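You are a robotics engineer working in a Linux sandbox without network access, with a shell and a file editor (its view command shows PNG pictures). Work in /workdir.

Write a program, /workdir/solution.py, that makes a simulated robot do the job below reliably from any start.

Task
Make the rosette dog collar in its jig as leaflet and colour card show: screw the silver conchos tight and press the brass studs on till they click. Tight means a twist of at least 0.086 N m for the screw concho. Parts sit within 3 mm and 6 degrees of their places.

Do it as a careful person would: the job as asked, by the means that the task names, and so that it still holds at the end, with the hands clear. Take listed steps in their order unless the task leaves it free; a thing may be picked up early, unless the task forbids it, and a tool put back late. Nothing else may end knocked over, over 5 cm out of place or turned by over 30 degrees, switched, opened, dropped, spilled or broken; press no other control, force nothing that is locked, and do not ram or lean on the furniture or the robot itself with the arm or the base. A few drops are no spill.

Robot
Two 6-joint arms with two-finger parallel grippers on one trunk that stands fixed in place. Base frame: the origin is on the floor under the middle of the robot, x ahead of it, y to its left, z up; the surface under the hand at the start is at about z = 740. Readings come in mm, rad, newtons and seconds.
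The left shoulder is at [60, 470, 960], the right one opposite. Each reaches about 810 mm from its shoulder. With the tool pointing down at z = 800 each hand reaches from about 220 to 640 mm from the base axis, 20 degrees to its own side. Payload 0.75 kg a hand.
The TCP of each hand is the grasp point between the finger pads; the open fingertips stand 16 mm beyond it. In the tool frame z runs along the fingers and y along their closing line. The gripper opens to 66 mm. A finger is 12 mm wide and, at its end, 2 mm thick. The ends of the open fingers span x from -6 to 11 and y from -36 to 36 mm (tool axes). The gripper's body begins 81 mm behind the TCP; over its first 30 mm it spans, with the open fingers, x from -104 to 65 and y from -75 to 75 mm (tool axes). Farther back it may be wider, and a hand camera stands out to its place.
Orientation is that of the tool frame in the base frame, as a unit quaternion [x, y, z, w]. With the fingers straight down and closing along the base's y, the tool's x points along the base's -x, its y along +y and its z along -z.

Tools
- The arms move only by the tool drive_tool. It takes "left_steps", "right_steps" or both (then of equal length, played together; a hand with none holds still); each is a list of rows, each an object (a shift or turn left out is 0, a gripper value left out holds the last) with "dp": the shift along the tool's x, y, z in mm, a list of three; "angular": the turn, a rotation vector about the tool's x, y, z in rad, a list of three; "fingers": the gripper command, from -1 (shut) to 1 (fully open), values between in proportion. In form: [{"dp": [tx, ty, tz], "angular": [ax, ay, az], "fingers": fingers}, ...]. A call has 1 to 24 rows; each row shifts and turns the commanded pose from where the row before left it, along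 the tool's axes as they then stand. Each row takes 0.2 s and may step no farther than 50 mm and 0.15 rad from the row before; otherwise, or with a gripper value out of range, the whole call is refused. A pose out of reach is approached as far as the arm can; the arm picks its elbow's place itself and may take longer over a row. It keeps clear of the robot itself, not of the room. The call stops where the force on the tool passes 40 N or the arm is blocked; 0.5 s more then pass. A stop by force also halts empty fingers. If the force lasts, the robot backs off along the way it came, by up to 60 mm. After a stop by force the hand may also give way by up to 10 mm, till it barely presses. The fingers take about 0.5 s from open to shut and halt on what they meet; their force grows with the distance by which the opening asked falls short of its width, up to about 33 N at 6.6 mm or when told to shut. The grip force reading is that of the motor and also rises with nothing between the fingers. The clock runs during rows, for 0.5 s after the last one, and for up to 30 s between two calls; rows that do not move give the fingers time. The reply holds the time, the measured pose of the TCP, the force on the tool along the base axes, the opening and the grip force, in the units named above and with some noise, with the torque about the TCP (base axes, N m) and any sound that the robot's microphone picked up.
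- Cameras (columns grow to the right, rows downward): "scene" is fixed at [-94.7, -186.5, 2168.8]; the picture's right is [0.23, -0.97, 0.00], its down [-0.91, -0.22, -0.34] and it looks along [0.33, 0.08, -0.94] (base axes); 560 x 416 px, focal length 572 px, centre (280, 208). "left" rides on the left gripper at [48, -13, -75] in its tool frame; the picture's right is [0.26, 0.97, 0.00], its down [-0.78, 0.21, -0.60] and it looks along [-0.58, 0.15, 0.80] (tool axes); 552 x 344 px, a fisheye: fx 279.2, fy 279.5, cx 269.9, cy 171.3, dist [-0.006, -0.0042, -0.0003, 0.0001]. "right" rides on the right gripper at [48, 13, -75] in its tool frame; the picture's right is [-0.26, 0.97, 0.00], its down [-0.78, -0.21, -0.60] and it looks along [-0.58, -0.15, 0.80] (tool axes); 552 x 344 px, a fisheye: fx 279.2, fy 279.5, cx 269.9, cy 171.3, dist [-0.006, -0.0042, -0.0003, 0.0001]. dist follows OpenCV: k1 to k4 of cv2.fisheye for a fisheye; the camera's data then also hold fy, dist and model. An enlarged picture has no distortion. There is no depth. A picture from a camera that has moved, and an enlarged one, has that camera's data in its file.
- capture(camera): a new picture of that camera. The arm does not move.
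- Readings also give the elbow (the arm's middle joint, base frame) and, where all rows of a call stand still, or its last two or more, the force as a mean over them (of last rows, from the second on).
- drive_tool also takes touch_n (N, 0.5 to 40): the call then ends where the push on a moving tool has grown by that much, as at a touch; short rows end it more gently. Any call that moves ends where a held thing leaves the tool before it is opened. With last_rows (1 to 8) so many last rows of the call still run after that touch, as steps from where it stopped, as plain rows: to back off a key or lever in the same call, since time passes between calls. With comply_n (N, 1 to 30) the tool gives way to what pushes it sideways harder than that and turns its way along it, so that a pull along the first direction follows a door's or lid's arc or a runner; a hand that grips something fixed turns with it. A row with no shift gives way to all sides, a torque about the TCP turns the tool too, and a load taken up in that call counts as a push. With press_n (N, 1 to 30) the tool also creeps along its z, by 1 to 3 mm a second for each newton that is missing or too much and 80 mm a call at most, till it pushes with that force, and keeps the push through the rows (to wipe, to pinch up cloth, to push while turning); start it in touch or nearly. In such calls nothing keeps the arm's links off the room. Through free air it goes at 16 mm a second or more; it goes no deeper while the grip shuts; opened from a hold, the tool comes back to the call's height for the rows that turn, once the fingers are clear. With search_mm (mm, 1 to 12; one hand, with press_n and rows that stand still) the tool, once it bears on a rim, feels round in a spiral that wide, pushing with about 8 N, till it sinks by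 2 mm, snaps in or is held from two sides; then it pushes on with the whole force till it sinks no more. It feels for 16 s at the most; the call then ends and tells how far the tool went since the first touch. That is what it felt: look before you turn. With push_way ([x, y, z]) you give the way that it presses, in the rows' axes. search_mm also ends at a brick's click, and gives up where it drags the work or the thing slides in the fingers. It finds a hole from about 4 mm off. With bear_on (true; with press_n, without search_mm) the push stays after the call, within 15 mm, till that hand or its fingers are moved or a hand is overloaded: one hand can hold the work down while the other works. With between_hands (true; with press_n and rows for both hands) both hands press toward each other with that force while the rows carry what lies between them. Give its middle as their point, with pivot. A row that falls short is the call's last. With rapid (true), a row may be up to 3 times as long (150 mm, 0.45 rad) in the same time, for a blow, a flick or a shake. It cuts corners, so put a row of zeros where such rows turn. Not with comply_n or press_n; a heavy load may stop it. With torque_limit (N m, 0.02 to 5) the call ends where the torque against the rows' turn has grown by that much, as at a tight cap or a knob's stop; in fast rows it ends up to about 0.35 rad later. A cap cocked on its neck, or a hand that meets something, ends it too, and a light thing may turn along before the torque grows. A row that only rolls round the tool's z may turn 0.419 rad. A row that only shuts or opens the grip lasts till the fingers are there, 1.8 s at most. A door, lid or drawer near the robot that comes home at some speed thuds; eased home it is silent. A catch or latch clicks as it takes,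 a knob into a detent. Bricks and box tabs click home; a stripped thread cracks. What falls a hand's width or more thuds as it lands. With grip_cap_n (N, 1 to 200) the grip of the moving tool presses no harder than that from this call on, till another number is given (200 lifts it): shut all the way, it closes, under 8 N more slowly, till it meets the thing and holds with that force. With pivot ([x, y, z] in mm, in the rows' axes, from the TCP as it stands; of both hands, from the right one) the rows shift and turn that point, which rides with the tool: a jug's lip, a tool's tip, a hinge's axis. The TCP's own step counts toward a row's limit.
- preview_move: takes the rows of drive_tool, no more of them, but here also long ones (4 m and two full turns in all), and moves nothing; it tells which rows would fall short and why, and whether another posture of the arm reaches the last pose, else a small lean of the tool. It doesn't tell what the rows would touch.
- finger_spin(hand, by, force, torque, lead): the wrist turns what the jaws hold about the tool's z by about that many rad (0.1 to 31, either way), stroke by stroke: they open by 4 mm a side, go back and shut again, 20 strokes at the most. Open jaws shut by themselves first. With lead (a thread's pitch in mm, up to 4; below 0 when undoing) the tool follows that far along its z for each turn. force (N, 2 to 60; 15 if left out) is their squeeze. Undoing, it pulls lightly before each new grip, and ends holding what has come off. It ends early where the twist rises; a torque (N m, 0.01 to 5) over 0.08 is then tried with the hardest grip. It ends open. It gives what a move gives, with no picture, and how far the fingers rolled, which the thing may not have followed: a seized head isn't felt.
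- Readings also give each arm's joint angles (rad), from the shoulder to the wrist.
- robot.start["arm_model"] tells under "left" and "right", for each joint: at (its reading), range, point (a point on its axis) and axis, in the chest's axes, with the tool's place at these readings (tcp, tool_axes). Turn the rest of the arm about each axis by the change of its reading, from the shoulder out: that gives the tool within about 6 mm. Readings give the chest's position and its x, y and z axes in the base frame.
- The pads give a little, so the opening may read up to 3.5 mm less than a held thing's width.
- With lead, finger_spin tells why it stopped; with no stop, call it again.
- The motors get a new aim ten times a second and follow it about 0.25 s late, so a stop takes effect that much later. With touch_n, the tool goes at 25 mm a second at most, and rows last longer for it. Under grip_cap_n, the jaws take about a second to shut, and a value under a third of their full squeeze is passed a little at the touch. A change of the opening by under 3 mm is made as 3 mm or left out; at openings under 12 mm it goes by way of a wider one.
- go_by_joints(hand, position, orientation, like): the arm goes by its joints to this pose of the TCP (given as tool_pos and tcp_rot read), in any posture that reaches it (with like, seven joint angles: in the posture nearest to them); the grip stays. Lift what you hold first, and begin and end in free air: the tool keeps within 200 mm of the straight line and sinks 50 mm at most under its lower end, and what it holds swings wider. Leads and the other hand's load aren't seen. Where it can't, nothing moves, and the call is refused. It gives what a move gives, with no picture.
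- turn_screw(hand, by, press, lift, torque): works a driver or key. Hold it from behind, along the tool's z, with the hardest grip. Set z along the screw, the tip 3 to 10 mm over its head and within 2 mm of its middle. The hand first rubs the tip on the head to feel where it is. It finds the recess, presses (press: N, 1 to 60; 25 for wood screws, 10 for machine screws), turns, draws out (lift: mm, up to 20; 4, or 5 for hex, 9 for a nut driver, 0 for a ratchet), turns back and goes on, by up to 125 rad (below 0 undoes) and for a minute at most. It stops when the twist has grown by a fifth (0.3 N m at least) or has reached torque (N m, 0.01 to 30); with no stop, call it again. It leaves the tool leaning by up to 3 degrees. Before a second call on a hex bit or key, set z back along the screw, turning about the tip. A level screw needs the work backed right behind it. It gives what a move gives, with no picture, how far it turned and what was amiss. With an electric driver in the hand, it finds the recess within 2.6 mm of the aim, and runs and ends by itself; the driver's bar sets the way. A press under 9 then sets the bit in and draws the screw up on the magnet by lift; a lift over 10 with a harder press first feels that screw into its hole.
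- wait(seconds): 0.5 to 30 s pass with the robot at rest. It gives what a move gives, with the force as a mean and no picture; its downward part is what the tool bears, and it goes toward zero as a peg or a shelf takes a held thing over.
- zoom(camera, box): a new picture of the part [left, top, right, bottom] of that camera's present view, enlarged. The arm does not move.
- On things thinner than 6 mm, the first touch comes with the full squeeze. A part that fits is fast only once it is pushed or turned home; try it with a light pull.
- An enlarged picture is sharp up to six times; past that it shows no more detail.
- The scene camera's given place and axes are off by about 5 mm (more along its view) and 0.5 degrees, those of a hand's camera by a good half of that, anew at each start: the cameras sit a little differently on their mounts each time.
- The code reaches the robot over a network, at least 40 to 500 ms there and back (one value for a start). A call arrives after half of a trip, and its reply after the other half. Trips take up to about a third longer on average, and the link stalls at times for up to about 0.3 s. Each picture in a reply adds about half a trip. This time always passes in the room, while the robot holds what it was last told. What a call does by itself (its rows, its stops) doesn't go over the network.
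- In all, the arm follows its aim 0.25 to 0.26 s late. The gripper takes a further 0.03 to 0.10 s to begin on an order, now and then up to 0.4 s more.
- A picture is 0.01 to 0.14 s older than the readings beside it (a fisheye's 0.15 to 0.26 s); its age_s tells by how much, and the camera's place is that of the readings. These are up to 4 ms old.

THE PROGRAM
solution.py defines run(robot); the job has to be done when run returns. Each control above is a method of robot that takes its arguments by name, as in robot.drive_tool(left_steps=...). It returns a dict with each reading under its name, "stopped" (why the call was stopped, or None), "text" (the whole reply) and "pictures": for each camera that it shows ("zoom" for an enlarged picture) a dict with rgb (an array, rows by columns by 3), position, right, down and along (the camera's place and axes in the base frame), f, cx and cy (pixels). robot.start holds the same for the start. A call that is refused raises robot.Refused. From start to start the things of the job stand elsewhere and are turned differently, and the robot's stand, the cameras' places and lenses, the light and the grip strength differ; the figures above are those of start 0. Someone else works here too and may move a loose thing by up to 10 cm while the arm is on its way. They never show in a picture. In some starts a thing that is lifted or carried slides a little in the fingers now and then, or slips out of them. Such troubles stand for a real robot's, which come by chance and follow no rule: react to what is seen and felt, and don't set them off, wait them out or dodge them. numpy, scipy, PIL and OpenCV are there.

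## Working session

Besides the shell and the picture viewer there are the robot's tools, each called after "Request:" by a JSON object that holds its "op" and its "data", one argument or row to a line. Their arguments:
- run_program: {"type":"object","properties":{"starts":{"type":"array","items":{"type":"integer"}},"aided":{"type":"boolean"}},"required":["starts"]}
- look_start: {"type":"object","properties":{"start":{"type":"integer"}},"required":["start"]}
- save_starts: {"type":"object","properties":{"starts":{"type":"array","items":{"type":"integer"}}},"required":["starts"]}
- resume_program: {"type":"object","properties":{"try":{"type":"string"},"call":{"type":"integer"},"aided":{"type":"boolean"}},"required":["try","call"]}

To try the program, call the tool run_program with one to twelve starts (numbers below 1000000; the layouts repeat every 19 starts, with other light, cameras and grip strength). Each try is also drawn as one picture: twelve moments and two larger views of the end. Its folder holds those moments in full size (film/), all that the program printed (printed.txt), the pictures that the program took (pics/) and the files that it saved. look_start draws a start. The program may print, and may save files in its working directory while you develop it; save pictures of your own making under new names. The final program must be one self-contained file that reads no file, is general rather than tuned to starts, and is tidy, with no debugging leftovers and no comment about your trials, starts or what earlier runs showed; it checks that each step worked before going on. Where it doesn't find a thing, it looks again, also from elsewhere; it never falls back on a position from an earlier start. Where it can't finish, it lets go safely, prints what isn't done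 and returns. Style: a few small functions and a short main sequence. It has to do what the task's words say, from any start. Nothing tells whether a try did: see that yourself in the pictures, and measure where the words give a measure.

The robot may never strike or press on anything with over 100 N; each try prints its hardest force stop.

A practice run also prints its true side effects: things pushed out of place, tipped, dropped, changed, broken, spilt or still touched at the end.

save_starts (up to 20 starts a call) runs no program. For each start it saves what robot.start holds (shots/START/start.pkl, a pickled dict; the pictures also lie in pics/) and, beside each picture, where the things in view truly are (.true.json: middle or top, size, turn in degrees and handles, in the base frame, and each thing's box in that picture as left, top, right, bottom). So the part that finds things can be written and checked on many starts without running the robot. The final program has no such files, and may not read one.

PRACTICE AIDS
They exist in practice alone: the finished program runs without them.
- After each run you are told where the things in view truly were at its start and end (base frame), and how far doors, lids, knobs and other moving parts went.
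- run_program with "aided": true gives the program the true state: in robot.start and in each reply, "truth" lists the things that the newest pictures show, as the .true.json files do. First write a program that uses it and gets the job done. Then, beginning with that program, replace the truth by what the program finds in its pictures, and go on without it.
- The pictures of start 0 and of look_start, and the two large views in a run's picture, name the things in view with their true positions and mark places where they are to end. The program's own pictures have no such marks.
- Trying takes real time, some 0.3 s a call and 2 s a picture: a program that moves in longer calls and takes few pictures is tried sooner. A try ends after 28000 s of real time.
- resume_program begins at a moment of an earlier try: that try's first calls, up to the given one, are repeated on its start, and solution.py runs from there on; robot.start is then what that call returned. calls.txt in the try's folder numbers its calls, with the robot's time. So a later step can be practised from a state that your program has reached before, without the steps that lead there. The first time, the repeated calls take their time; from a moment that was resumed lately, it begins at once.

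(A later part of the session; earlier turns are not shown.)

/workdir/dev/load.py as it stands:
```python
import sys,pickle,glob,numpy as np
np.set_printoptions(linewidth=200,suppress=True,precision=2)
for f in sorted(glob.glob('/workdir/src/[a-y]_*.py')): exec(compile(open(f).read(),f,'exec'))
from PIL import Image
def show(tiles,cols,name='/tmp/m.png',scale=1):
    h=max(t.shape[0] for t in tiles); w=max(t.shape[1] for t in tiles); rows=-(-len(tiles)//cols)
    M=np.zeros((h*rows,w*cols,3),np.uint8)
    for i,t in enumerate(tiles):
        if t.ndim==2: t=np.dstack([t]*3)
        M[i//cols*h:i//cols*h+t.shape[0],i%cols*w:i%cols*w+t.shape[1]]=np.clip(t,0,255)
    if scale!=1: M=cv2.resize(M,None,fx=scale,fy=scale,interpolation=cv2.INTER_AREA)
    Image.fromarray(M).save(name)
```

```bash
cd /workdir; ls runs/060_start119 | head -30; cat runs/060_start119/printed.txt | cut -c1-160 | head -40; ls runs/060_start119/pics | wc -l; cat dev/hook.py; cat dev/ov.py
```

```text
calls.txt
film
film.png
log.pkl
pics
printed.txt
solution.py
state0.pkl
state1094.pkl
state1223.pkl
state135.pkl
state173.pkl
state238.pkl
state275.pkl
state308.pkl
state367.pkl
state54.pkl
state66.pkl
state696.pkl
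state97.pkl
trace.txt
#203 large purple rosette: the purple part is not where it was
#1097 concho on post 7: the concho part is not where it was
#1130 concho on post 7: no loose concho part is to be seen
#1164 concho on post 7: no loose concho part is to be seen
#1170 concho on post 7: the concho part is not where it was
#1179 concho on post 7: the concho part is not where it was
#1183 concho on post 7: the concho part is not where it was
#1215 concho on post 7: no loose concho part is to be seen
#1223 concho on post 7: the concho part is not where it was
#1225 Not done: concho on post 7, stud on post 1, stud on post 2, stud on post 4, stud on post 6, stud on post 8, stud on post 9, check of the collar in its jig
#1225 t 2713 cpu 344
610

import pickle, time, builtins
np.set_printoptions(linewidth=200,suppress=True,precision=2)
LOG=[]; TAG=['']; TRUTH=[None]; CALLS=[0]; QUIET=[0]; NOW=[0]; _T=open('trace.txt','w')
def tr(*a): builtins.print(f'#{CALLS[0]}',*a,file=_T,flush=True)
def print(*a): tr('***',*a); builtins.print(f'#{CALLS[0]}',*a)
_View=View.__init__
def _init(s,picture,arm):
    _View(s,picture,arm); pic=dict(picture); pic['rgb']=cv2.imencode('.jpg',picture['rgb'],[cv2.IMWRITE_JPEG_QUALITY,95,cv2.IMWRITE_JPEG_SAMPLING_FACTOR,cv2.IMWRITE_JPEG_SAMPLING_FACTOR_444])[1]
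    LOG.append(('pic',arm.side,dict(picture=pic,q=s.q,width=s.width,errors=arm.errors.copy(),shift=arm.camera_shift.copy(),tint=arm.table_tint,tag=TAG[0],truth=TRUTH[0],call=CALLS[0])))
View.__init__=_init
_play=Arm.play
def _pl(s,aims,*a,**k):
    try: _play(s,aims,*a,**k)
    finally: LOG.append(('play',s.side,dict(aim=s.aim.copy(),q=s.q.copy(),tip=s.true_pose()[0],force=s.reply[s.side+'_force'],torque=s.reply[s.side+'_wrist_torque'],call=CALLS[0],tag=TAG[0],width=s.width,squeeze=s.squeeze,errors=s.errors,bias=s.drift.copy())))
Arm.play=_pl
_fp=find_post
def find_post(view,guess,reach):
    r=_fp(view,guess,reach); tr('post',r[1],'d',r[1]-guess,'c %.2f'%r[0]); LOG.append(('round',CALLS[0],guess,rings((0.95,0),(2.1,-1.5)),0,r)); return r
_sight=Part.sight
def _si(s,view,*a):
    g=s.place; c=_sight(s,view,*a)
    tr('sight',s.name,'fish' if view.fisheye else 'zoom',s.place,'d',s.place-g,'yaw %.1f c %.2f'%(np.degrees(s.yaw),c)); LOG.append(('round',CALLS[0],g,flutes() if s.name=='concho' and not view.fisheye else s.kind.outline,s.yaw,(c,s.place))); return c
Part.sight=_si
def _long(f):
    def g(view,o,m,ax,*a,**k):
        r=f(view,o,m,ax,*a,**k); tr('long','strap' if o is STRAP else 'jig',r[0],'d',r[0]-m,np.degrees(rotvec(r[1]@ax.T)),'c %.2f'%r[2]); return r
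    return g
find_long=_long(find_long)
_settle=Arm.settle
def _se(s,place,axes,*a,**k):
    c=CALLS[0]
    try: _settle(s,place,axes,*a,**k)
    finally: p,R=s.true_pose(); tr('settle',s.side,CALLS[0]-c,'calls',p-place,'%.1f deg q2 %.2f'%(np.degrees(norm(rotvec(R@axes.T))),s.q[2]))
Arm.settle=_se
_lower=Arm.lower
def _de(s,place,axes):
    p0=s.true_pose()[0]; c=CALLS[0]; r=_lower(s,place,axes); tr('lower by %.1f in %d'%(p0[2]-place[2],CALLS[0]-c),s.true_pose()[0]-place); return r
Arm.lower=_de
_rub=Arm.rub
def _ru(s,m,r,f): _rub(s,m,r,f); tr('RUB',r,s.true_pose()[0]-m)
Arm.rub=_ru
_thread=thread
def thread(arm,tip,*a):
    try: _thread(arm,tip,*a)
    finally: tr('thread end',arm.true_pose()[0]-tip)
_vp=view_post
def view_post(b,arm,i,way):
    v,t=_vp(b,arm,i,way); tr('level',i,arm.side,'h %.0f l %.0f'%(np.degrees(way.heading),np.degrees(way.lean)),t-b.post(i)); return v,t
_cc=check_collar
def check_collar(a,c,h,w,p): tr('COLLAR off by',c.place-h,p); _cc(a,c,h,w,p)
_hc=has_caught
def has_caught(h,r): c=_hc(h,r); tr('caught',c); return c
_fpe=find_petals
def find_petals(v,o,g):
    r=_fpe(v,o,g); tr('petals',len(o[0]),r[1]-g,'yaw %.1f c %.2f'%(np.degrees(r[2]),r[0])); return r
_st=straighten
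def straighten(a,r,*k): tr('STRAIGHTEN',r.name,'%.1f'%np.degrees(r.yaw)); _st(a,r,*k)
_bear=Arm.bear
def _be(s,f):
    _bear(s,f)
    if f: tr('bear',f,s.true_pose()[0],s.reply[s.side+'_force'])
Arm.bear=_be
_ld=Hold.lay_down
def _l(s,spot,way): tr('LAY DOWN',s.part.name,spot); _ld(s,spot,way)
Hold.lay_down=_l
class Spy:
    def __init__(s,r): s.r=r; s.start=r.start; s.Refused=r.Refused; TRUTH[0]=r.start.get('truth')
    def __getattr__(s,n):
        def f(**k):
            r=getattr(s.r,n)(**k); CALLS[0]+=1; NOW[0]=r.get('t',NOW[0])
            if r.get('truth'): TRUTH[0]=r['truth']
            if n not in('capture','zoom'):
                ex=[l[:200] for l in r['text'].split('\n') if not l.startswith(('t:','left','right','chest','stop','head'))or 'reach' in l or 'short' in l]
                if r['stopped'] or ex: tr('!!',(r['stopped'] or '')[:150],ex)
            return r
        return f
def save(): pickle.dump(LOG,open('log.pkl','wb'))
def truth(name,near=None):
    T=[t for t in TRUTH[0] or [] if name in t['name']]
    if near is None: return T
    t=min(T,key=lambda t:norm(np.array(t['centre'][:2])-near[:2])); return t['centre'],t['yaw'],t['tilt']
def checkpoint(B,name=None):
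    pk=lambda p:(p.name,p.place,p.score,p.yaw)
    st=dict(calls=CALLS[0],name=name,bench={k:v for k,v in vars(B).items() if k not in('arms','parts','mounted','views','refused','marks')},marks={k:(B.arms.index(a),tuple(w),t) for k,(a,w,t) in B.marks.items()},parts=[pk(p) for p in B.parts],mounted={k:pk(p) for k,p in B.mounted.items()},
            arms=[{k:v for k,v in vars(a).items() if k not in('robot','chain','lens')}|dict(chain_=vars(a.chain),lens_={k:v for k,v in vars(a.lens).items() if k!='arm'}) for a in B.arms])
    import gzip; pickle.dump(st,gzip.open(f'state{CALLS[0]}.pkl','wb',1))
def restore(robot,path):
    import gzip; st=pickle.load(gzip.open(path,'rb')); CALLS[0]=st['calls']; B=Bench.__new__(Bench); B.homes={}; vars(B).update(st['bench']); B.arms=[]; B.views=[]; B.refused=robot.Refused
    def mk(d): p=Part(*d[:3]); p.yaw=d[3]; return p
    B.parts=[mk(d) for d in st['parts']]; B.mounted={k:mk(d) for k,d in st['mounted'].items()}
    for d in st['arms']:
        a=Arm.__new__(Arm); a.chain=Chain.__new__(Chain); vars(a.chain).update(d.pop('chain_')); a.lens=View.__new__(View); vars(a.lens).update(d.pop('lens_')); a.lens.arm=a; a.barred=[]; vars(a).update(d); B.dice=np.random.default_rng(1); a.robot=robot; B.arms.append(a)
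    B.marks={k:(B.arms[a],Way(*w),t) for k,(a,w,t) in st.get('marks',{}).items()}
    return B,st['name']
_attempt=attempt
def attempt(bench,title,*a):
    TAG[0]=title; tr('=====',title,'t %.0f cpu %.0f'%(NOW[0],time.process_time())); checkpoint(bench,title)
    try: return _attempt(bench,title,*a)
    finally: save()
def resume(robot,path,only=None):
    B,name=restore(robot,path); left=STEPS[[s[0] for s in STEPS].index(name):][:only]
    while left and attempt(B,*left[0]): left.pop(0)
    B.park_all()
_run=run
def run(robot):
    robot=Spy(robot)
    try: globals().get('main',_run)(robot)
    finally: save(); print('t %.0f cpu %.0f'%(NOW[0],time.process_time()))
# python3 dev/ov.py run calls|tag=..|post [size] : pictures with the fitted outlines drawn
exec(open('/workdir/dev/load.py').read())
class Fake:
    def __init__(s,start): s.start=start
def views(run):
    L=pickle.load(open(f'/workdir/runs/{run}/log.pkl','rb')); i=int(run.split('start')[1]); st=pickle.load(open(f'/workdir/shots/{i%19}/start.pkl','rb'))
    out=[]
    for l in L:
        if l[0]=='pic':
            a=Arm(Fake(st),l[1]); d=l[2]; d['picture']['rgb']=d['picture']['rgb'] if d['picture']['rgb'].ndim==3 else cv2.imdecode(d['picture']['rgb'],1); a.q=d['q']; a.width=d['width']; a.errors=d['errors']; a.camera_shift=d['shift']; a.table_tint=d.get('tint'); v=View(d['picture'],a); v.tag=d['tag']; v.call=d['call']; v.fits=[]; v.truth=d['truth']; out.append(v)
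        if l[0]=='round': out[-1].fits.append(l[2:])
    return out
def draw(v,size=400):
    im=v.rgb.copy()
    for g,o,yaw,(c,p) in v.fits:
        for u in v.project(p+o[0][::2]@rz(yaw or 0).T): cv2.circle(im,tuple(int(round(k)) for k in u),1 if not v.fisheye else 0,(0,255,0),-1)
    im=cv2.resize(im,None,fx=size/552,fy=size/552,interpolation=cv2.INTER_AREA)
    cv2.putText(im,f'{v.call} {v.tag} '+' '.join('%.2f'%f[3][0] for f in v.fits),(4,14),0,.5,(255,255,255),1); return im
if __name__=='__main__':
    tiles=[]; size=int(sys.argv[3]) if len(sys.argv)>3 else 400
    for run in sys.argv[1].split(','):
        for v in views(run):
            w=sys.argv[2]
            if (w=='post' and any(len(f[1][0])==144 and f[1][0][0,0]<1 for f in v.fits)) or (w.startswith('tag=') and v.tag in w[4:].split(',')) or str(v.call) in w.split(','): tiles.append(draw(v,size))
    print(len(tiles)); n=1640//size; show(tiles[:n*n],n)
```

```bash
cd /workdir; cat src/c_arm.py src/d_plan.py
```

```text
# ---------------------------------------------------------------- arms
class Arm:
    """One arm, steered in joint space so that sag and friction can be allowed for."""
    STIFFNESS = np.array([240, 240, 240, 65, 65, 65])       # N m for each rad that a motor's aim leads
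    SAG = np.array([0, -60, -22, -140, -68, 0]) / 1000      # rad of lead for each metre of the weight's lever
    FRICTION = np.array([[2.7, 7, 4.5, 2, 3, 2.6], [0, 32, 10, 0, 0, 0]]) / 1000      # rad, and rad for each metre

    def __init__(self, robot, side):
        self.robot, self.side = robot, side
        self.chain = Chain(robot.start, side)
        self.errors, self.camera_shift = np.zeros(13), np.zeros(3)
        self.table_tint, self.clicked, self.barred = np.zeros(2), False, []
        self.note(robot.start)
        self.aim, self.owed = self.q.copy(), np.zeros(6)        # the joint angles that the motors are told
        self.drift = np.linalg.solve(self.response(self.q), -self.SAG * self.chain.loads(self.q))
        self.doubt = pose_variance(10, 0.02)
        self.lens = View(robot.start['pictures'][side], self)

    def note(self, reply):
        """Take over the readings of a reply; the tool's pose refines the coarse joint angles."""
        self.reply = reply
        read = lambda name: np.array(reply[f'{self.side}_{name}'])
        q = np.delete(read('joint angles'), 2) * self.chain.signs
        place, axes = self.chain.forward(q)
        gap = np.r_[read('tool_pos') - place, rotvec(Rotation.from_quat(read('tcp_rot')).as_matrix() @ axes.T)]
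        weights = np.repeat([10, 1400], 3)
        self.q = q + np.linalg.lstsq(np.vstack([self.chain.jacobian(q) * weights[:, None], np.eye(6) * 1800]),
                                     np.r_[gap * weights, np.zeros(6)], rcond=None)[0]
        self.width, self.squeeze = float(read('grip_width')), float(read('gripper_force'))
        self.clicked |= any(line.startswith('heard') and ('snap' in line or 'click' in line)
                            for line in reply['text'].splitlines())

    def offsets(self, q, errors):
        return errors[:6] + np.r_[0, errors[9:], 0] * self.chain.loads(q)

    def true_pose(self, q=None, errors=None):
        """Where the fingertips truly are, and the tool's axes."""
        q = self.q if q is None else q
        place, axes = self.chain.forward(q + self.offsets(q, self.errors if errors is None else errors))
        return place + axes @ TIP, axes

    def solve(self, tip, axes):
        q = self.chain.inverse(tip - axes @ TIP, axes)
        return q - self.offsets(q, self.errors)

    def response(self, q):
        """How the joints answer a drift of the commanded pose: a shift, and a turn about the middle of the bench."""
        lever = np.eye(6)
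        lever[:3, 3:] = np.cross(np.eye(3), self.chain.forward(q)[0] - [450, 0, 800]).T
        return np.linalg.solve(self.chain.jacobian(q), lever)

    def band(self, q):
        """Middle and half width of the range in which a motor's aim may lead without moving it."""
        loads = self.chain.loads(q)
        return self.SAG * loads + self.response(q) @ self.drift, self.FRICTION[0] + self.FRICTION[1] * abs(loads)

    def learn(self, goal, ran):
        """Correct the drift, as a Kalman filter does, by how far the joints that ran have missed a goal."""
        surprise = max(1, norm(self.true_pose(goal)[0] - self.true_pose()[0]) / 2.5) ** 4
        self.doubt = self.doubt + pose_variance(0.12, 0.0003) * min(surprise, 2000)
        slope, jitter = self.response(self.q)[ran], np.linalg.inv(self.chain.jacobian(self.q))[ran]
        noise = jitter @ pose_variance(0.56, 0.0019) @ jitter.T + np.eye(len(slope)) * 0.001 ** 2
        gain = np.linalg.solve(slope @ self.doubt @ slope.T + noise, slope @ self.doubt).T
        self.drift = self.drift + gain @ (goal - self.q)[ran]
        self.doubt = self.doubt - gain @ slope @ self.doubt

    def play(self, aims, opening=None):
        """Send joint aims as rows, split where a row would be too long; what is rounded off is carried on."""
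        rows, ends, aims = [], [self.aim], list(aims)
        while aims:
            (p0, r0), (p1, r1) = self.chain.forward(ends[-1]), self.chain.forward(aims[0])
            step = np.r_[r0.T @ (p1 - p0), rotvec(r0.T @ r1)] + self.owed
            shift, twist = step[:3].round(1), step[3:].round(4)
            if norm(shift) > 45 or norm(twist) > 0.14 or np.abs(aims[0] - ends[-1]).max() > 0.2:
                aims.insert(0, (ends[-1] + aims[0]) / 2)
            else:
                rows.append({'dp': shift.tolist(), 'angular': twist.tolist()})
                ends.append(aims.pop(0))
                self.owed = step - np.r_[shift, twist]
        if opening is not None:
            rows[0]['fingers'] = float(np.clip(opening / 33 - 1, -1, 1))
        for i in range(0, len(rows), 24):
            self.note(self.robot.drive_tool(**{self.side + '_steps': rows[i:i + 24]}))
            self.aim = ends[i + 1:i + 25][-1]
            barred = 'out of reach' in self.reply['text']
            if barred or self.reply['stopped']:
                self.aim, self.doubt = self.q.copy(), self.doubt + pose_variance(4, 0.012)
                self.barred += [self.q] * barred
                raise Trouble(self.reply['stopped'] or 'a pose was out of reach')

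    def follow(self, path, opening=None, forces=None):
        """Work the fingers, then move along joint angles, each motor leading by the edge of its friction band.

        In touch with something, forces tells how hard to bear down at each step. In free air the drift is learnt."""
        aims, last, runs = [] if opening is None else [self.aim], self.q, np.zeros(6)
        for q, force in zip(path, np.zeros(len(path)) if forces is None else forces):
            middle, half = self.band(q)
            step = (q - last) * (np.abs(q - last) > 0.001)
            runs, last = runs * (runs * step >= 0) + step, last + step
            push = -force * self.chain.jacobian(q, TIP)[2] / 1000 / self.STIFFNESS
            aims.append(q + middle + push + half * np.where(runs, np.sign(runs), np.tanh(push / 0.001)))
        self.play(aims + aims[-1:], opening)
        if forces is None and np.abs(runs[1:3]).min() > 0.007:
            self.learn(path[-1], runs != 0)

    def glide(self, place, axes=None, speed=30, opening=None):
        """Move the tool in a straight line, easing in and out."""
        p0, r0 = self.true_pose()
        twist = np.zeros(3) if axes is None else rotvec(r0.T @ axes)
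        count = int(1.4 * max(norm(place - p0) / speed, norm(twist) / 0.12)) + 2
        self.follow([self.solve(p0 + s * (place - p0), r0 @ turn(s * twist)) for s in eased(count)], opening)

    def settle(self, place, axes, within=0.7):
        """Run up to a pose from above and inside until it is met.

        Coming always the same way, every joint stops at the same edge of its friction band."""
        q = self.solve(place, axes)
        inward = unit((self.chain.shoulder - place) * [1, 1, 0])
        run = q - self.solve(place + 5 * UP + 2.5 * inward, axes)
        run = np.copysign(np.maximum(abs(run), [0.0025, 0.009, 0.012, 0.005, 0.005, 0.005]), run)
        for tries in range(8):
            self.follow([q - run, q - run, q - run / 2, q])
            if norm((self.true_pose()[0] - place) * [1, 1, 0.5]) < within + 0.25 * tries:
                return
        raise Trouble('the hand does not come to rest in its place')

    def lower(self, place, axes):
        """Go down to a pose in short steps, a little harder where the hand stalls; gives how far it fell short."""
        stalls, gap = 0, self.true_pose()[0][2] - place[2]
        while stalls < 3 and gap > 0.8:
            self.follow([self.solve(place + max(gap - 3, 0) * UP, axes)], None, [1.2 * stalls])
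            before, gap = gap, self.true_pose()[0][2] - place[2]
            stalls += before - gap < 0.6
        return gap

    def rub(self, middle, radius, force):
        """Bear down and lead the fingertips round a small circle, with the joints that stick least."""
        angles = np.arange(14) * np.pi / 6
        rim = np.r_[np.c_[np.cos(angles), np.sin(angles)] * radius, [[0, 0]]] + (middle - self.true_pose()[0])[:2]
        slope = self.chain.jacobian(self.q, TIP)[:2] * [0.2, 0, 0, 1, 1, 0]
        steps = rim @ np.linalg.pinv(slope).T * [0.2, 0, 0, 1, 1, 0]
        self.follow(self.q + steps, None, [force] * len(steps))

    def bear(self, force):
        """Bear down with a force where the hand stands; 0 takes the load off."""
        self.follow([self.q] * 2, None, [force] * 2)

    def grip(self, opening):
        self.play([self.aim] * 2, opening)
        return self.width

    def look(self):
        return View(self.robot.capture(camera=self.side)['pictures'][self.side], self)

    def zoom(self, point, radius):
        """An enlarged picture of the surroundings of a point."""
        lens = self.lens
        lens.q = self.q
        lens.locate()
        height, width = lens.rgb.shape[:2]
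        half = np.clip(lens.picture['f'] * radius / norm(point - lens.eye), 46, height / 2)
        u, v = np.clip(lens.project(point), half, [width - half, height - half])
        box = [int(round(b)) for b in (u - half, v - half, u + half, v + half)]
        return View(self.robot.zoom(camera=self.side, box=box)['pictures']['zoom'], self)


# ---------------------------------------------------------------- postures and paths
def box_points(xs, ys, zs, step=14):
    spans = [np.linspace(a, b, int((b - a) / step) + 2) for a, b in (xs, ys, zs)]
    return np.stack(np.meshgrid(*spans), -1).reshape(-1, 3)


HAND_BODY = np.vstack([box_points((-22, 22), (-76, 76), (-102, -74)),       # finger rail
                       box_points((36, 66), (-26, 26), (-95, -64)),         # camera
                       box_points((-112, 66), (-24, 24), (-150, -106)),     # brackets
                       box_points((-36, 36), (-36, 36), (-240, -150), 36)])     # wrist
LEANS = np.radians([35, 42])     # leaning, the hands reach farther and their cameras look straight down
HOVER = TABLE + 47      # a part this high is well over the posts
CLEAR = TABLE + 57      # fingertips this high pass over everything but the cards
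HEADINGS = np.radians(np.arange(-180, 180, 3))
CELLS = grid((470, 0), (430, 760), 2.0, TABLE)
Way = namedtuple('Way', 'cost heading lean axes q')


def cell_values(chart, points):
    """What a chart of the table holds at some points."""
    index = np.rint((points[..., :2] - CELLS[0, 0, :2]) / 2).astype(int)
    return chart[tuple(np.moveaxis(np.clip(index, 0, np.array(chart.shape) - 1), -1, 0))]


def headroom(heights, points):
    """How far the lowest of some points is above what stands under it."""
    return (points[..., 2] - cell_values(heights, points)).min()


def joint_room(q):
    """How far a posture is from the joints' ends, the stretched elbow and the straight wrist."""
    return min(2 * (1.185 - q[1]), q[2] - 0.62, 2.8 - q[2], 2.97 - abs(q[3]), q[4] - 0.2, 2.07 - q[4], 3.0 - abs(q[5]))


def postures(arm, tip, heights, opening, leans=LEANS, headings=HEADINGS):
    """The ways to have the fingertips at a place, best first; those near a posture that was barred come late."""
    fingers = np.vstack([finger_points(opening, side, 3) for side in (-1, 1)]) - TIP
    ways = []
    for lean, heading in itertools.product(leans, headings):
        axes = leaning(heading, lean)
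        q = arm.solve(tip, axes)
        room = joint_room(q)
        if room < 0 or joint_room(arm.solve(np.r_[tip[:2], max(tip[2], CLEAR)], axes)) < -0.03:
            continue
        near = headroom(heights, tip + fingers @ axes.T + [0, 0, 2])
        body = headroom(heights, tip + (HAND_BODY - TIP) @ axes.T) - 6
        if body > 0:
            strain = 0.05 / (room + 0.05) + 0.6 * max(0, 1.25 - q[2]) + 0.3 * max(0, 0.6 - q[4])
            strain += sum(max(0, 3 - 6 * np.abs(q - barred).max()) for barred in arm.barred)
            ways.append(Way(strain + 2 / (body + 2) + 0.2 * max(0, -near) + 0.3 * lean, heading, lean, axes, q))
    return sorted(ways, key=lambda way: way.cost)


def rise(arm):
    """Lift the hand straight up, clear of everything low."""
    tip = arm.true_pose()[0]
    if tip[2] < CLEAR - 4:
        arm.glide(np.r_[tip[:2], CLEAR])


def travel(arm, q, heights, opening=None):
    """Go to a high posture by the joints, arching over whatever is in the hand's way."""
    rise(arm)
    heights = np.maximum(heights, CLEAR - 18)
    hand = np.vstack([HAND_BODY] + [finger_points(opening or arm.width, side) for side in (-1, 1)]) - TIP
    count = int(np.abs((q - arm.q) * [3, 3, 2, 1, 1, 1]).max() / 0.09) + 3
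    shares = np.linspace(0, 1, count + 1)[1:, None]
    line = arm.q + (1 - np.cos(np.pi * shares)) / 2 * (q - arm.q)
    best = (-np.inf, line)
    for arch in np.arange(0, 0.8, 0.02):
        path = line + arch * np.sin(np.pi * shares).clip(0) ** 0.7 * [0, -1, 0.5, 0, 0, 0]
        path[:, 2] = np.minimum(path[:, 2], np.maximum(line[:, 2], 2.6))
        rooms = np.array([headroom(heights, p + hand @ r.T) for p, r in map(arm.true_pose, path)])
        best = max(best, (rooms.min(), path), key=lambda way: way[0])
        if rooms.min() > min(14, rooms[0] - 2, rooms[-1] - 2):
            break
    arm.follow(list(best[1]), opening)


def approach(arm, tip, axes, heights, opening=None):
    """Travel to above a pose and come straight down to it."""
    travel(arm, arm.solve(np.r_[tip[:2], max(tip[2], CLEAR)], axes), heights, opening)
    if tip[2] < CLEAR:
        arm.glide(tip, axes)


def thread(arm, tip, axes, depth, sure, least):
    """Lower a held thing over a post, whose top it meets at this pose; unless it surely sinks, rub round."""
    for radius in (0, 1.2, 2.2):
        if radius:
            arm.rub(tip, radius, 3)
        sunk = depth - arm.lower(tip - depth * UP, axes)
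        if sunk > sure:
            return
    require(sunk > least, 'the part does not find its post')
```

```bash
cd /workdir; awk -F'[# ]' '$2>=1085' runs/060_start119/trace.txt | cut -c1-150 | head -60; python3 dev/ov.py 060_start119 1097,1170,1179,1183,1223 800
```

```text
#1085 sight concho zoom [584.5  -31.07 767.59] d [ 1.07  0.42 -0.  ] yaw 16.9 c 0.81
#1085 sight concho zoom [584.5  -31.07 767.59] d [ 0. -0.  0.] yaw 16.9 c 0.81
#1085 petals 204 [1.36 0.35 1.82] yaw 3.2 c 0.44
#1085 petals 204 [ 0.79 -0.63  2.9 ] yaw 2.2 c 0.63
#1088 sight concho zoom [583.61 -30.77 767.59] d [-0.89  0.3   0.  ] yaw 16.9 c 0.85
#1088 sight concho zoom [583.61 -30.77 767.59] d [ 0. -0.  0.] yaw 16.9 c 0.86
#1091 sight concho zoom [583.05 -30.9  767.54] d [-0.56 -0.13 -0.05] yaw 20.6 c 0.86
#1091 sight concho zoom [583.05 -30.9  767.54] d [ 0. -0.  0.] yaw 20.6 c 0.87
#1094 sight concho zoom [583.18 -31.66 767.54] d [ 0.13 -0.76  0.  ] yaw 20.6 c 0.80
#1094 sight concho zoom [583.18 -31.66 767.54] d [ 0. -0.  0.] yaw 20.6 c 0.81
#1094 ===== concho on post 7 t 2355 cpu 304
#1097 *** concho on post 7: the concho part is not where it was
#1130 *** concho on post 7: no loose concho part is to be seen
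#1164 *** concho on post 7: no loose concho part is to be seen
#1170 *** concho on post 7: the concho part is not where it was
#1179 *** concho on post 7: the concho part is not where it was
#1183 *** concho on post 7: the concho part is not where it was
#1215 *** concho on post 7: no loose concho part is to be seen
#1223 *** concho on post 7: the concho part is not where it was
#1223 ===== clearing the hands t 2705 cpu 344
#1225 *** Not done: concho on post 7, stud on post 1, stud on post 2, stud on post 4, stud on post 6, stud on post 8, stud on post 9, check of the col
#1225 *** t 2713 cpu 344
5
```

View /workdir/runs/060_start119/film.png

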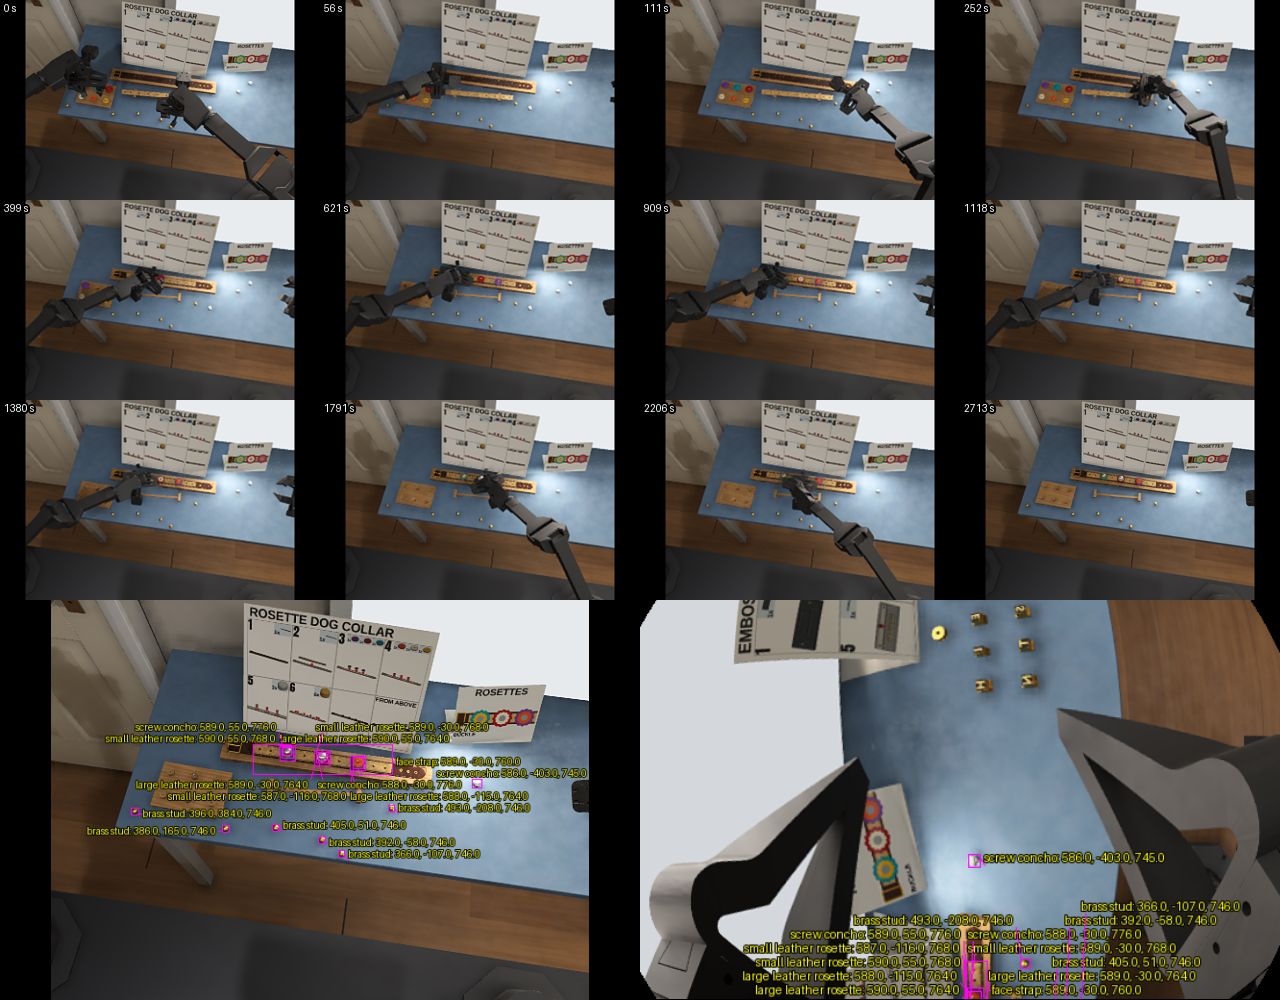

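View /tmp/m.png

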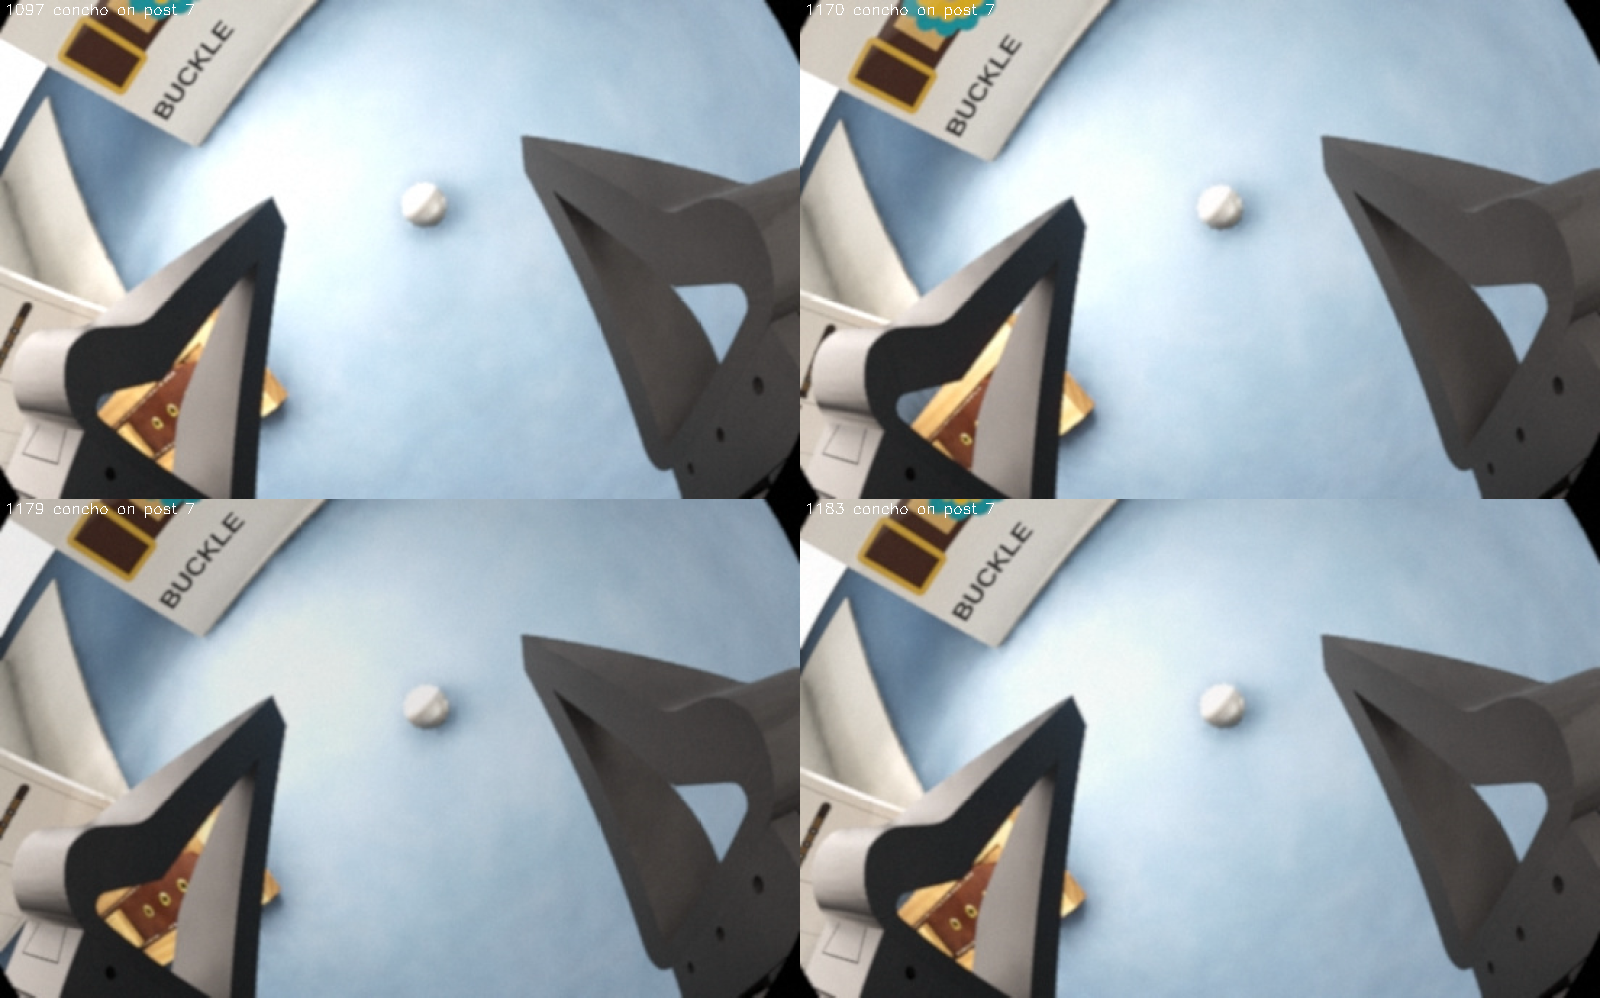

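```bash
cd /workdir; cat dev/t67.py dev/t69.py; cat src/b_view.py
```

```text
exec(open('/workdir/dev/ov.py').read().split("if __name__")[0])
V=views('057_start104'); P=np.array([590,-286,740.])
for v in V:
    if v.fisheye and (1051<v.call<1090 or v.call<60 or v.call in(1269,1274)) and norm((v.eye-P)[:2])<230:
        v.arm.table_tint=[w for w in V if w.arm.side==v.arm.side][-1].arm.table_tint
        v.arm.errors=[w for w in V if w.arm.side==v.arm.side][-1].arm.errors; v.locate()
        r=find_parts([v],'concho',TABLE,v.eye[:2],(170,170))
        print(v.call,v.arm.side,v.eye.round(),v.sees(P[None,None])[0],[(round(float(s),2),p[:2].round().tolist()) for s,p in r[:3]])
t=[draw(v,500) for r,c in (('057_start107',1505),('054_start95',440)) for v in views(r) if v.call==c]
show(t,2)
# scores of true and false candidates in the survey, with a low threshold
exec(open('/workdir/dev/ov.py').read().split("if __name__")[0])
import gzip,json,inspect
src=open('/workdir/src/f_bench.py').read().replace('score > 0.18','score > 0.1'); exec(src)
for d in sys.argv[1:]:
    run=d.split('/')[-1]; s=int(run.split('start')[1])
    st=pickle.load(gzip.open(sorted(glob.glob(d+'/state*.pkl'),key=lambda p:int(p.split('state')[1][:-4]))[1]))
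    V=[v for v in views(run) if v.call<=st['calls']][3:]
    V=[v for v in V if v.call>0][-18:]
    for v in V:
        a=[a for a in st['arms'] if a['side']==v.arm.side][0]; v.arm.errors,v.arm.camera_shift,v.arm.table_tint=a['errors'],a['camera_shift'],a['table_tint']; v.locate()
    b=Bench.__new__(Bench); vars(b).update(st['bench']); b.parts=[]
    b.scan(V,(b.jig[0]-40,0),(210,580))
    T=[]
    for f in glob.glob(f'/workdir/shots/*/pics/*.true.json'):
        if int(f.split('/')[3])%19==s%19: j=json.load(open(f)); T+=j if isinstance(j,list) else j['things']
    key=lambda n:n if n in('concho','stud') else 'rosette'
    true=lambda p:any(key(p.name) in t['name'] and 'board' not in t['name'] and norm(np.array(t['centre'][:2])-p.place[:2])<16 for t in T)
    print(run[-3:],'true',*['%s%.2f'%(p.name[:2],p.score) for p in b.parts if true(p)][-3:],'| n',sum(map(true,b.parts)),'| false',*['%s%.2f(%d,%d)'%(p.name[:2],p.score,p.place[0]-b.jig[0],p.place[1]) for p in b.parts if not true(p)],flush=True)

# ---------------------------------------------------------------- pictures
class View:
    """One picture, with its camera placed where the arm's calibration says it is."""

    def __init__(self, picture, arm):
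        self.picture, self.arm, self.q, self.width = picture, arm, arm.q.copy(), arm.width
        self.rgb = picture['rgb']
        self.fisheye = picture.get('model') == 'fisheye'
        place, axes = arm.chain.forward(self.q)
        self.mount = axes.T @ (picture['position'] - place)
        self.gaze = axes.T @ np.column_stack([picture[k] for k in ('right', 'down', 'along')])
        self.locate()

    def locate(self, errors=None):
        errors = self.arm.errors if errors is None else errors
        self.tip, self.tool = self.arm.true_pose(self.q, errors)
        skew = self.tool @ turn(errors[6:9])
        self.eye = self.tip + skew @ (self.mount + self.arm.camera_shift - TIP)
        self.axes = skew @ self.gaze
        return self

    def project(self, points):
        c = self.picture
        x, y, z = np.moveaxis((points - self.eye) @ self.axes, -1, 0)
        if self.fisheye:
            off = np.hypot(x, y) + 1e-9
            angle = np.arctan2(off, z)
            gain = angle * np.polyval([*c['dist'][::-1], 1], angle ** 2) / off
        else:
            gain = 1 / np.maximum(z, 1e-3)
        return np.stack([c['cx'] + c['f'] * gain * x, c['cy'] + c.get('fy', c['f']) * gain * y], -1)

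    def hidden(self):
        """Mask of the pixels behind the fingers or outside the lens' circle."""
        c = self.picture
        rows, columns = np.ogrid[:self.rgb.shape[0], :self.rgb.shape[1]]
        mask = np.uint8(np.hypot(columns - c['cx'], rows - c['cy']) > 1.1 * c['f'])
        for side in (-1, 1):
            outline = self.project(self.tip + (finger_points(self.width, side) - TIP) @ self.tool.T)
            for i in range(0, len(outline) - 6, 6):
                cv2.fillConvexPoly(mask, cv2.convexHull(outline[i:i + 12].clip(-5e3, 5e3).astype(np.int32)), 1)
        return mask

    def sees(self, points, slant=1.2):
        """Which points lie in the open, and not too far to the side for their depth."""
        free = 1 - cv2.dilate(self.hidden(), np.ones((7, 7)))
        rays = points - self.eye
        return (self.sample(free, points) > 0) & (norm(rays[..., :2]) < -slant * rays[..., 2])

    def logs(self, blur=0.7):
        """Logarithms of red, green and blue: their differences do not depend on shade."""
        return np.log(cv2.GaussianBlur(self.rgb.astype(np.float32), (0, 0), blur) + 4)

    def sample(self, image, points, outside=0):
        """The values of a picture-sized array at points of the room."""
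        uv = self.project(points).astype(np.float32)
        values = cv2.remap(image, uv[..., 0], uv[..., 1], cv2.INTER_LINEAR, borderValue=(outside,) * 3)
        return values.reshape(points.shape[:-1] + image.shape[2:])


def edge_field(logs, blur, power, faint=0.1):
    """Strength and doubled direction of the colour edges at each pixel."""
    colours = cv2.GaussianBlur(logs, (0, 0), blur) @ np.float32([[.2, 1, 0], [.2, -1, -1], [.2, 0, 1]])
    du, dv = (cv2.Sobel(colours, -1, *order, scale=2.5 * blur / 8) for order in ((1, 0), (0, 1)))
    uu, vv, uv = (product @ np.ones(3, np.float32) for product in (du * du, dv * dv, du * dv))
    return np.dstack([uu - vv, 2 * uv]) / ((uu + vv + faint ** 2) ** power)[..., None]


def match(view, outline, along, start, spans, seen=None, nodes=11):
    """Search, coarse to fine, for the numbers that lay an outline on a picture's edges.

    outline turns the numbers into points of the room, and along is the outline's direction there.
    Gives the numbers and the share of the outline that the picture bears out."""
    x, spans = np.array(start, float), np.array(spans, float)
    lattice = np.stack(np.meshgrid(*[np.linspace(-1, 1, nodes)] * len(x)), -1).reshape(-1, len(x))
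    seen = 1 - cv2.dilate(view.hidden(), np.ones((9, 9))) if seen is None else seen
    finest = 0.8 if view.fisheye else 1.6

    def support(pixels, power):
        u, v = np.moveaxis(pixels, -1, 0).astype(np.float32)
        field = cv2.remap(edge_field(view.logs(0.5), blur, power) * seen[..., None], u, v, cv2.INTER_LINEAR)
        return (field * facing).sum(2).mean(1)

    while True:
        pixels = view.project(outline(x))
        du, dv = unit(view.project(outline(x) + 0.1 * along) - pixels).T
        facing = np.c_[dv * dv - du * du, -2 * du * dv]
        flows = np.array([view.project(outline(x + d)) - pixels for d in np.diag(spans)])
        step = np.median(norm(flows), 1).max() * 2 / (nodes - 1)
        blur = max(0.5 * step, finest)
        x += spans * lattice[support(pixels + np.tensordot(lattice, flows, 1), 0.75).argmax()]
        spans *= 3.6 / (nodes - 1)
        if step < 0.2 * finest:
            return x, support(view.project(outline(x))[None], 1)[0]


def circle(radius, count):
    """Points of a level circle about the origin, and its direction at them."""
    angles = np.linspace(0, 2 * np.pi, count, endpoint=False)
    spokes = np.c_[np.cos(angles), np.sin(angles), 0 * angles]
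    return radius * spokes, np.cross(UP, spokes)


def rings(*sizes):
    """The outline of a turned part from its level rings, each (radius, height)."""
    points, along = circle(1, 72)
    return np.vstack([radius * points + height * UP for radius, height in sizes]), np.tile(along, (len(sizes), 1))


def petals(radius):
    """The outline of a rosette with a petal along x, and its hole."""
    points, along = (part[np.r_[-5:6]] for part in circle(0.26 * radius, 36))
    arcs = [((points + [0.74 * radius, 0, 3.3]) @ rz(i * PETAL).T, along @ rz(i * PETAL).T) for i in range(12)]
    return tuple(map(np.vstack, zip(*arcs, rings((2.95, 4)))))


def flutes():
    """The outline of a concho's knurled rim."""
    corners = circle(1, 32)[0] * np.tile([9.5, 8.8], 16)[:, None] + 8 * UP
    along = np.roll(corners, -1, 0) - corners
    return np.vstack([corners + share * along for share in (0.15, 0.4, 0.6, 0.85)]), np.tile(unit(along), (4, 1))


def find_round(view, outline, guess, reach, depth, yaw=0.0):
    """How clearly a round thing shows near a guess, and its place."""
    points, along = (part @ rz(yaw).T for part in outline)
    ways = np.array([[1, 0, 0], [0, 1, 0], unit(view.eye - guess)])
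    x, clarity = match(view, lambda x: guess + x @ ways + points, along, (0, 0, 0), (reach, reach, depth))
    return clarity, guess + x @ ways


def find_petals(view, outline, guess):
    """Clarity, place and exact yaw of a rosette that lies close to a guess."""
    points, along = outline
    x, clarity = match(view, lambda x: guess + x[:3] + points @ rz(x[3]).T, along, (0, 0, 0, 0),
                       (1.5, 1.5, 2.5, PETAL / 2), nodes=7)
    return clarity, guess + x[:3], wrapped(x[3], PETAL)


def flute_pattern(yaw):
    """What edge_field gives along a concho's rim, in a level picture of ten pixels to the millimetre."""
    points, along = (part[:, :2] @ rz(yaw)[:2, :2].T for part in flutes())
    pattern = np.zeros((201, 201, 2), np.float32)
    pattern[tuple(np.rint(10 * points + 100).astype(int).T)] = np.c_[along ** 2 @ [1, -1], -2 * along.prod(1)]
    return pattern / len(points)


def find_concho(view, guess, reach, depth):
    """Clarity, place and yaw of a concho in an enlarged picture, by a full search: its rim may be faint."""
    logs, seen = view.logs(0.5), 1 - cv2.dilate(view.hidden(), np.ones((9, 9)))
    yaws, fits = FLUTE * np.arange(12) / 12, []
    for foot in guess + np.outer(np.linspace(-depth, depth, 7), unit(view.eye - guess)):
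        points = grid(foot[:2], [reach + 10] * 2, 0.1, foot[2] + 8)
        field = edge_field(view.sample(logs, points), 1.8, 1, 0.01) * view.sample(seen, points)[..., None]
        scores = np.array([cv2.matchTemplate(field, flute_pattern(yaw), cv2.TM_CCORR) for yaw in yaws])
        scores -= 0.7 * np.roll(scores, 6, 0)
        k, i, j = np.unravel_index(scores.argmax(), scores.shape)
        fits.append((scores.max(), points[i + 100, j + 100] - 8 * UP, yaws[k]))
    return max(fits, key=lambda fit: fit[0])


def camera_shift(view):
    """How far the camera sits from its nominal place, by the outline of the fingertips."""
    corners = np.array([[-2.2, 0, 15.8], [6.4, 0, 15.7], [6.6, 1.8, 17.5], [-8.8, 1.5, -6],
                        [8.3, 0.5, -6], [11.8, 11.8, -6]]) + [0, view.width / 2, 0]
    points, along = [], []
    for tip in (corners, corners * [1, -1, 1]):
        tip = view.tip + (tip - TIP) @ view.tool.T
        hull = cv2.convexHull(view.project(tip).astype(np.float32), returnPoints=False)[:, 0]
        for i, j in zip(hull, np.roll(hull, -1)):
            if min(i, j) < 3:
                edge = np.linspace(tip[i], tip[j], int(norm(tip[i] - tip[j])) + 2)[1:-1]
                points += list(edge)
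                along += [unit(tip[j] - tip[i])] * len(edge)
    shift, _ = match(view, lambda x: points - view.tool @ x, np.array(along), (0, 0, 0), (8, 8, 7),
                     np.ones(view.rgb.shape[:2], np.float32), 21)
    return view.arm.camera_shift + shift


def grid(middle, half, step, z):
    """Points of a level rectangle; rows run along x and columns along y."""
    xs, ys = (m + np.arange(-h, h + step / 2, step) for m, h in zip(middle, half))
    return np.stack(np.meshgrid(xs, ys, [z], indexing='ij'), -1)[:, :, 0]


WARM, DARK = (1, 0, -1), (0, -1, 0)     # mixes of log red, green and blue


def jig_outline(jig, eye):
    """Edge points of jig and collar: place, outward direction and what fades outward."""
    edges = []
    for side in (-1, 1):
        facing = side * (eye[0] - jig[0]) > JIG_HALF
        for y in np.arange(JIG_ENDS[0] + 8, JIG_ENDS[1] - 4, 7):
            edges.append((side * JIG_HALF, y, TABLE if facing else RAIL, side, 0, *WARM))
        inner = (16.5, RAIL) if side * (eye[0] - jig[0]) > -150 else (14.7, COLLAR)
        for y in np.arange(-220, 180, 7):
            edges.append((side * inner[0], y, inner[1], side, 0, *DARK))
        end = JIG_ENDS[side > 0]
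        for x in np.arange(-26, 27, 3):
            edges.append((x, end, TABLE if side * (eye[1] - jig[1] - end) > 0 else RAIL, 0, side, *WARM))
    edges = np.array(edges)
    return edges[:, :3] + [*jig, 0], np.c_[edges[:, 3:5], np.zeros(len(edges))], edges[:, 5:]


def trace_edges(view, points, outward, mixes, reach):
    """Look across each expected edge; gives which were found, their pixels and normals."""
    pixels = view.project(points)
    along = view.project(points + np.cross(outward, UP)) - pixels
    normals = unit(along[:, ::-1] * [-1, 1])
    normals *= np.sign(((view.project(points + outward) - pixels) * normals).sum(1))[:, None]
    offsets = np.arange(-reach - 2, reach + 2.1, 0.5)
    u, v = (pixels[:, None] + offsets[:, None] * normals[:, None]).astype(np.float32).transpose(2, 0, 1)
    profile = (cv2.remap(view.logs(), u, v, cv2.INTER_LINEAR) * mixes[:, None]).sum(2)
    covered = cv2.remap(cv2.dilate(view.hidden(), np.ones((21, 21))), u, v, cv2.INTER_NEAREST, borderValue=1)
    fall = -ndimage.gaussian_filter1d(profile, 1.2, axis=1, order=1) * 2
    best = np.argmax((fall * (1 - 0.3 * (offsets / reach) ** 2))[:, 4:-4], 1) + 4
    rows = np.arange(len(points))
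    before, peak, after = (fall[rows, best + k] for k in (-1, 0, 1))
    found = (peak > 0.06) & (peak >= np.maximum(before, after)) & (covered[rows, best] == 0)
    shift = offsets[best] + 0.25 * (before - after) / np.minimum(before - 2 * peak + after, -1e-9)
    return found, pixels + shift[:, None] * normals, normals


def spot_jig(view, guess, spread):
    """Where the jig seems to lie in a view, as (middle, yaw): a dark band between two warm rails."""
    logs, seen = view.logs(1.0), 1 - view.hidden().astype(np.float32)
    best = (12,)
    for yaw in np.radians(np.arange(-10, 10.1, 1.25)):
        points = grid((0, 0), (spread + 46, spread + 270), 2, 0) @ rz(yaw).T + [*guess, RAIL]
        flat = ndimage.uniform_filter1d(view.sample(logs, points), 4, axis=0)
        green, warm = flat[..., 1], flat @ np.float32(WARM)
        contrasts = [np.minimum(np.roll(green, 11 * s, 0) - green,
                                np.roll(warm, 11 * s, 0) - np.roll(warm, 21 * s, 0)) for s in (-1, 1)]
        whole = ndimage.minimum_filter1d(view.sample(seen, points), 43, axis=0, mode='constant') > 0.9
        votes = (np.clip(np.minimum(*contrasts) / 0.3, 0, 1) - 0.35) * whole
        totals = ndimage.uniform_filter1d(votes, 245, axis=1, mode='constant')[:, 130:-140] * 245
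        totals -= 2 * np.abs(np.linspace(-1, 1, totals.shape[1]))
        i, j = np.unravel_index(totals.argmax(), totals.shape)
        if totals[i, j] > best[0]:
            best = (totals[i, j], points[i, j + 135, :2], yaw)
    return best[1:]


def fit_errors(arms, jig, sightings, scale):
    """Joint offsets, sag and camera mounts of both arms and the jig's place, from its edges."""
    def residuals(x):
        parts = []
        for view, points, pixels, normals in sightings:
            view.locate(x[2:].reshape(2, -1)[arms.index(view.arm)])
            parts.append(((view.project(points + [*x[:2], 0]) - pixels) * normals).sum(1))
        return np.concatenate(parts)

    spread = np.r_[50, 50, ERROR_SPREAD, ERROR_SPREAD]
    x = robust_fit(residuals, np.r_[jig, arms[0].errors, arms[1].errors], spread / 200,
                   (np.r_[jig, np.zeros(26)], spread / 4), scale, 3)
    arms[0].errors, arms[1].errors = x[2:].reshape(2, -1)
    return x[:2]


def sight_jig(view, jig, reaches, seems):
    """The jig's edges in a view: their places on the jig, their pixels and their normals."""
    points, outward, mixes = jig_outline(jig, view.eye)
    points -= [*jig, 0]
    middle, yaw = seems
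    parts = []
    for part, reach in zip((outward[:, 1] == 0, outward[:, 1] != 0), reaches):
        expected = points[part] @ rz(yaw).T + [*middle, 0]
        found, pixels, normals = trace_edges(view, expected, outward[part], mixes[part], reach)
        parts.append((points[part][found], pixels[found], normals[found]))
    return (view, *map(np.concatenate, zip(*parts)))


def calibrate(arms, views, jig):
    """Fit both arms' errors and the jig's place to the survey's views, ever more narrowly."""
    for arm in arms:
        arm.camera_shift = np.median([camera_shift(view) for view in views if view.arm is arm], 0)
    for spread, reaches, scale in ((50, (8, 50), 12), (24, (6, 50), 6), (0, (6, 30), 3),
                                   (0, (4, 10), 1.2), (0, (3, 3), 0.6)):
        seems = [spot_jig(view.locate(), jig, spread) if spread else (jig, 0) for view in views]
        sightings = [sight_jig(view.locate(), jig, reaches, seen) for view, seen in zip(views, seems) if seen]
        jig = fit_errors(arms, jig, sightings, scale)
    for arm in arms:
        arm.table_tint = table_tint([view.locate() for view in views if view.arm is arm], jig)
    return jig
```

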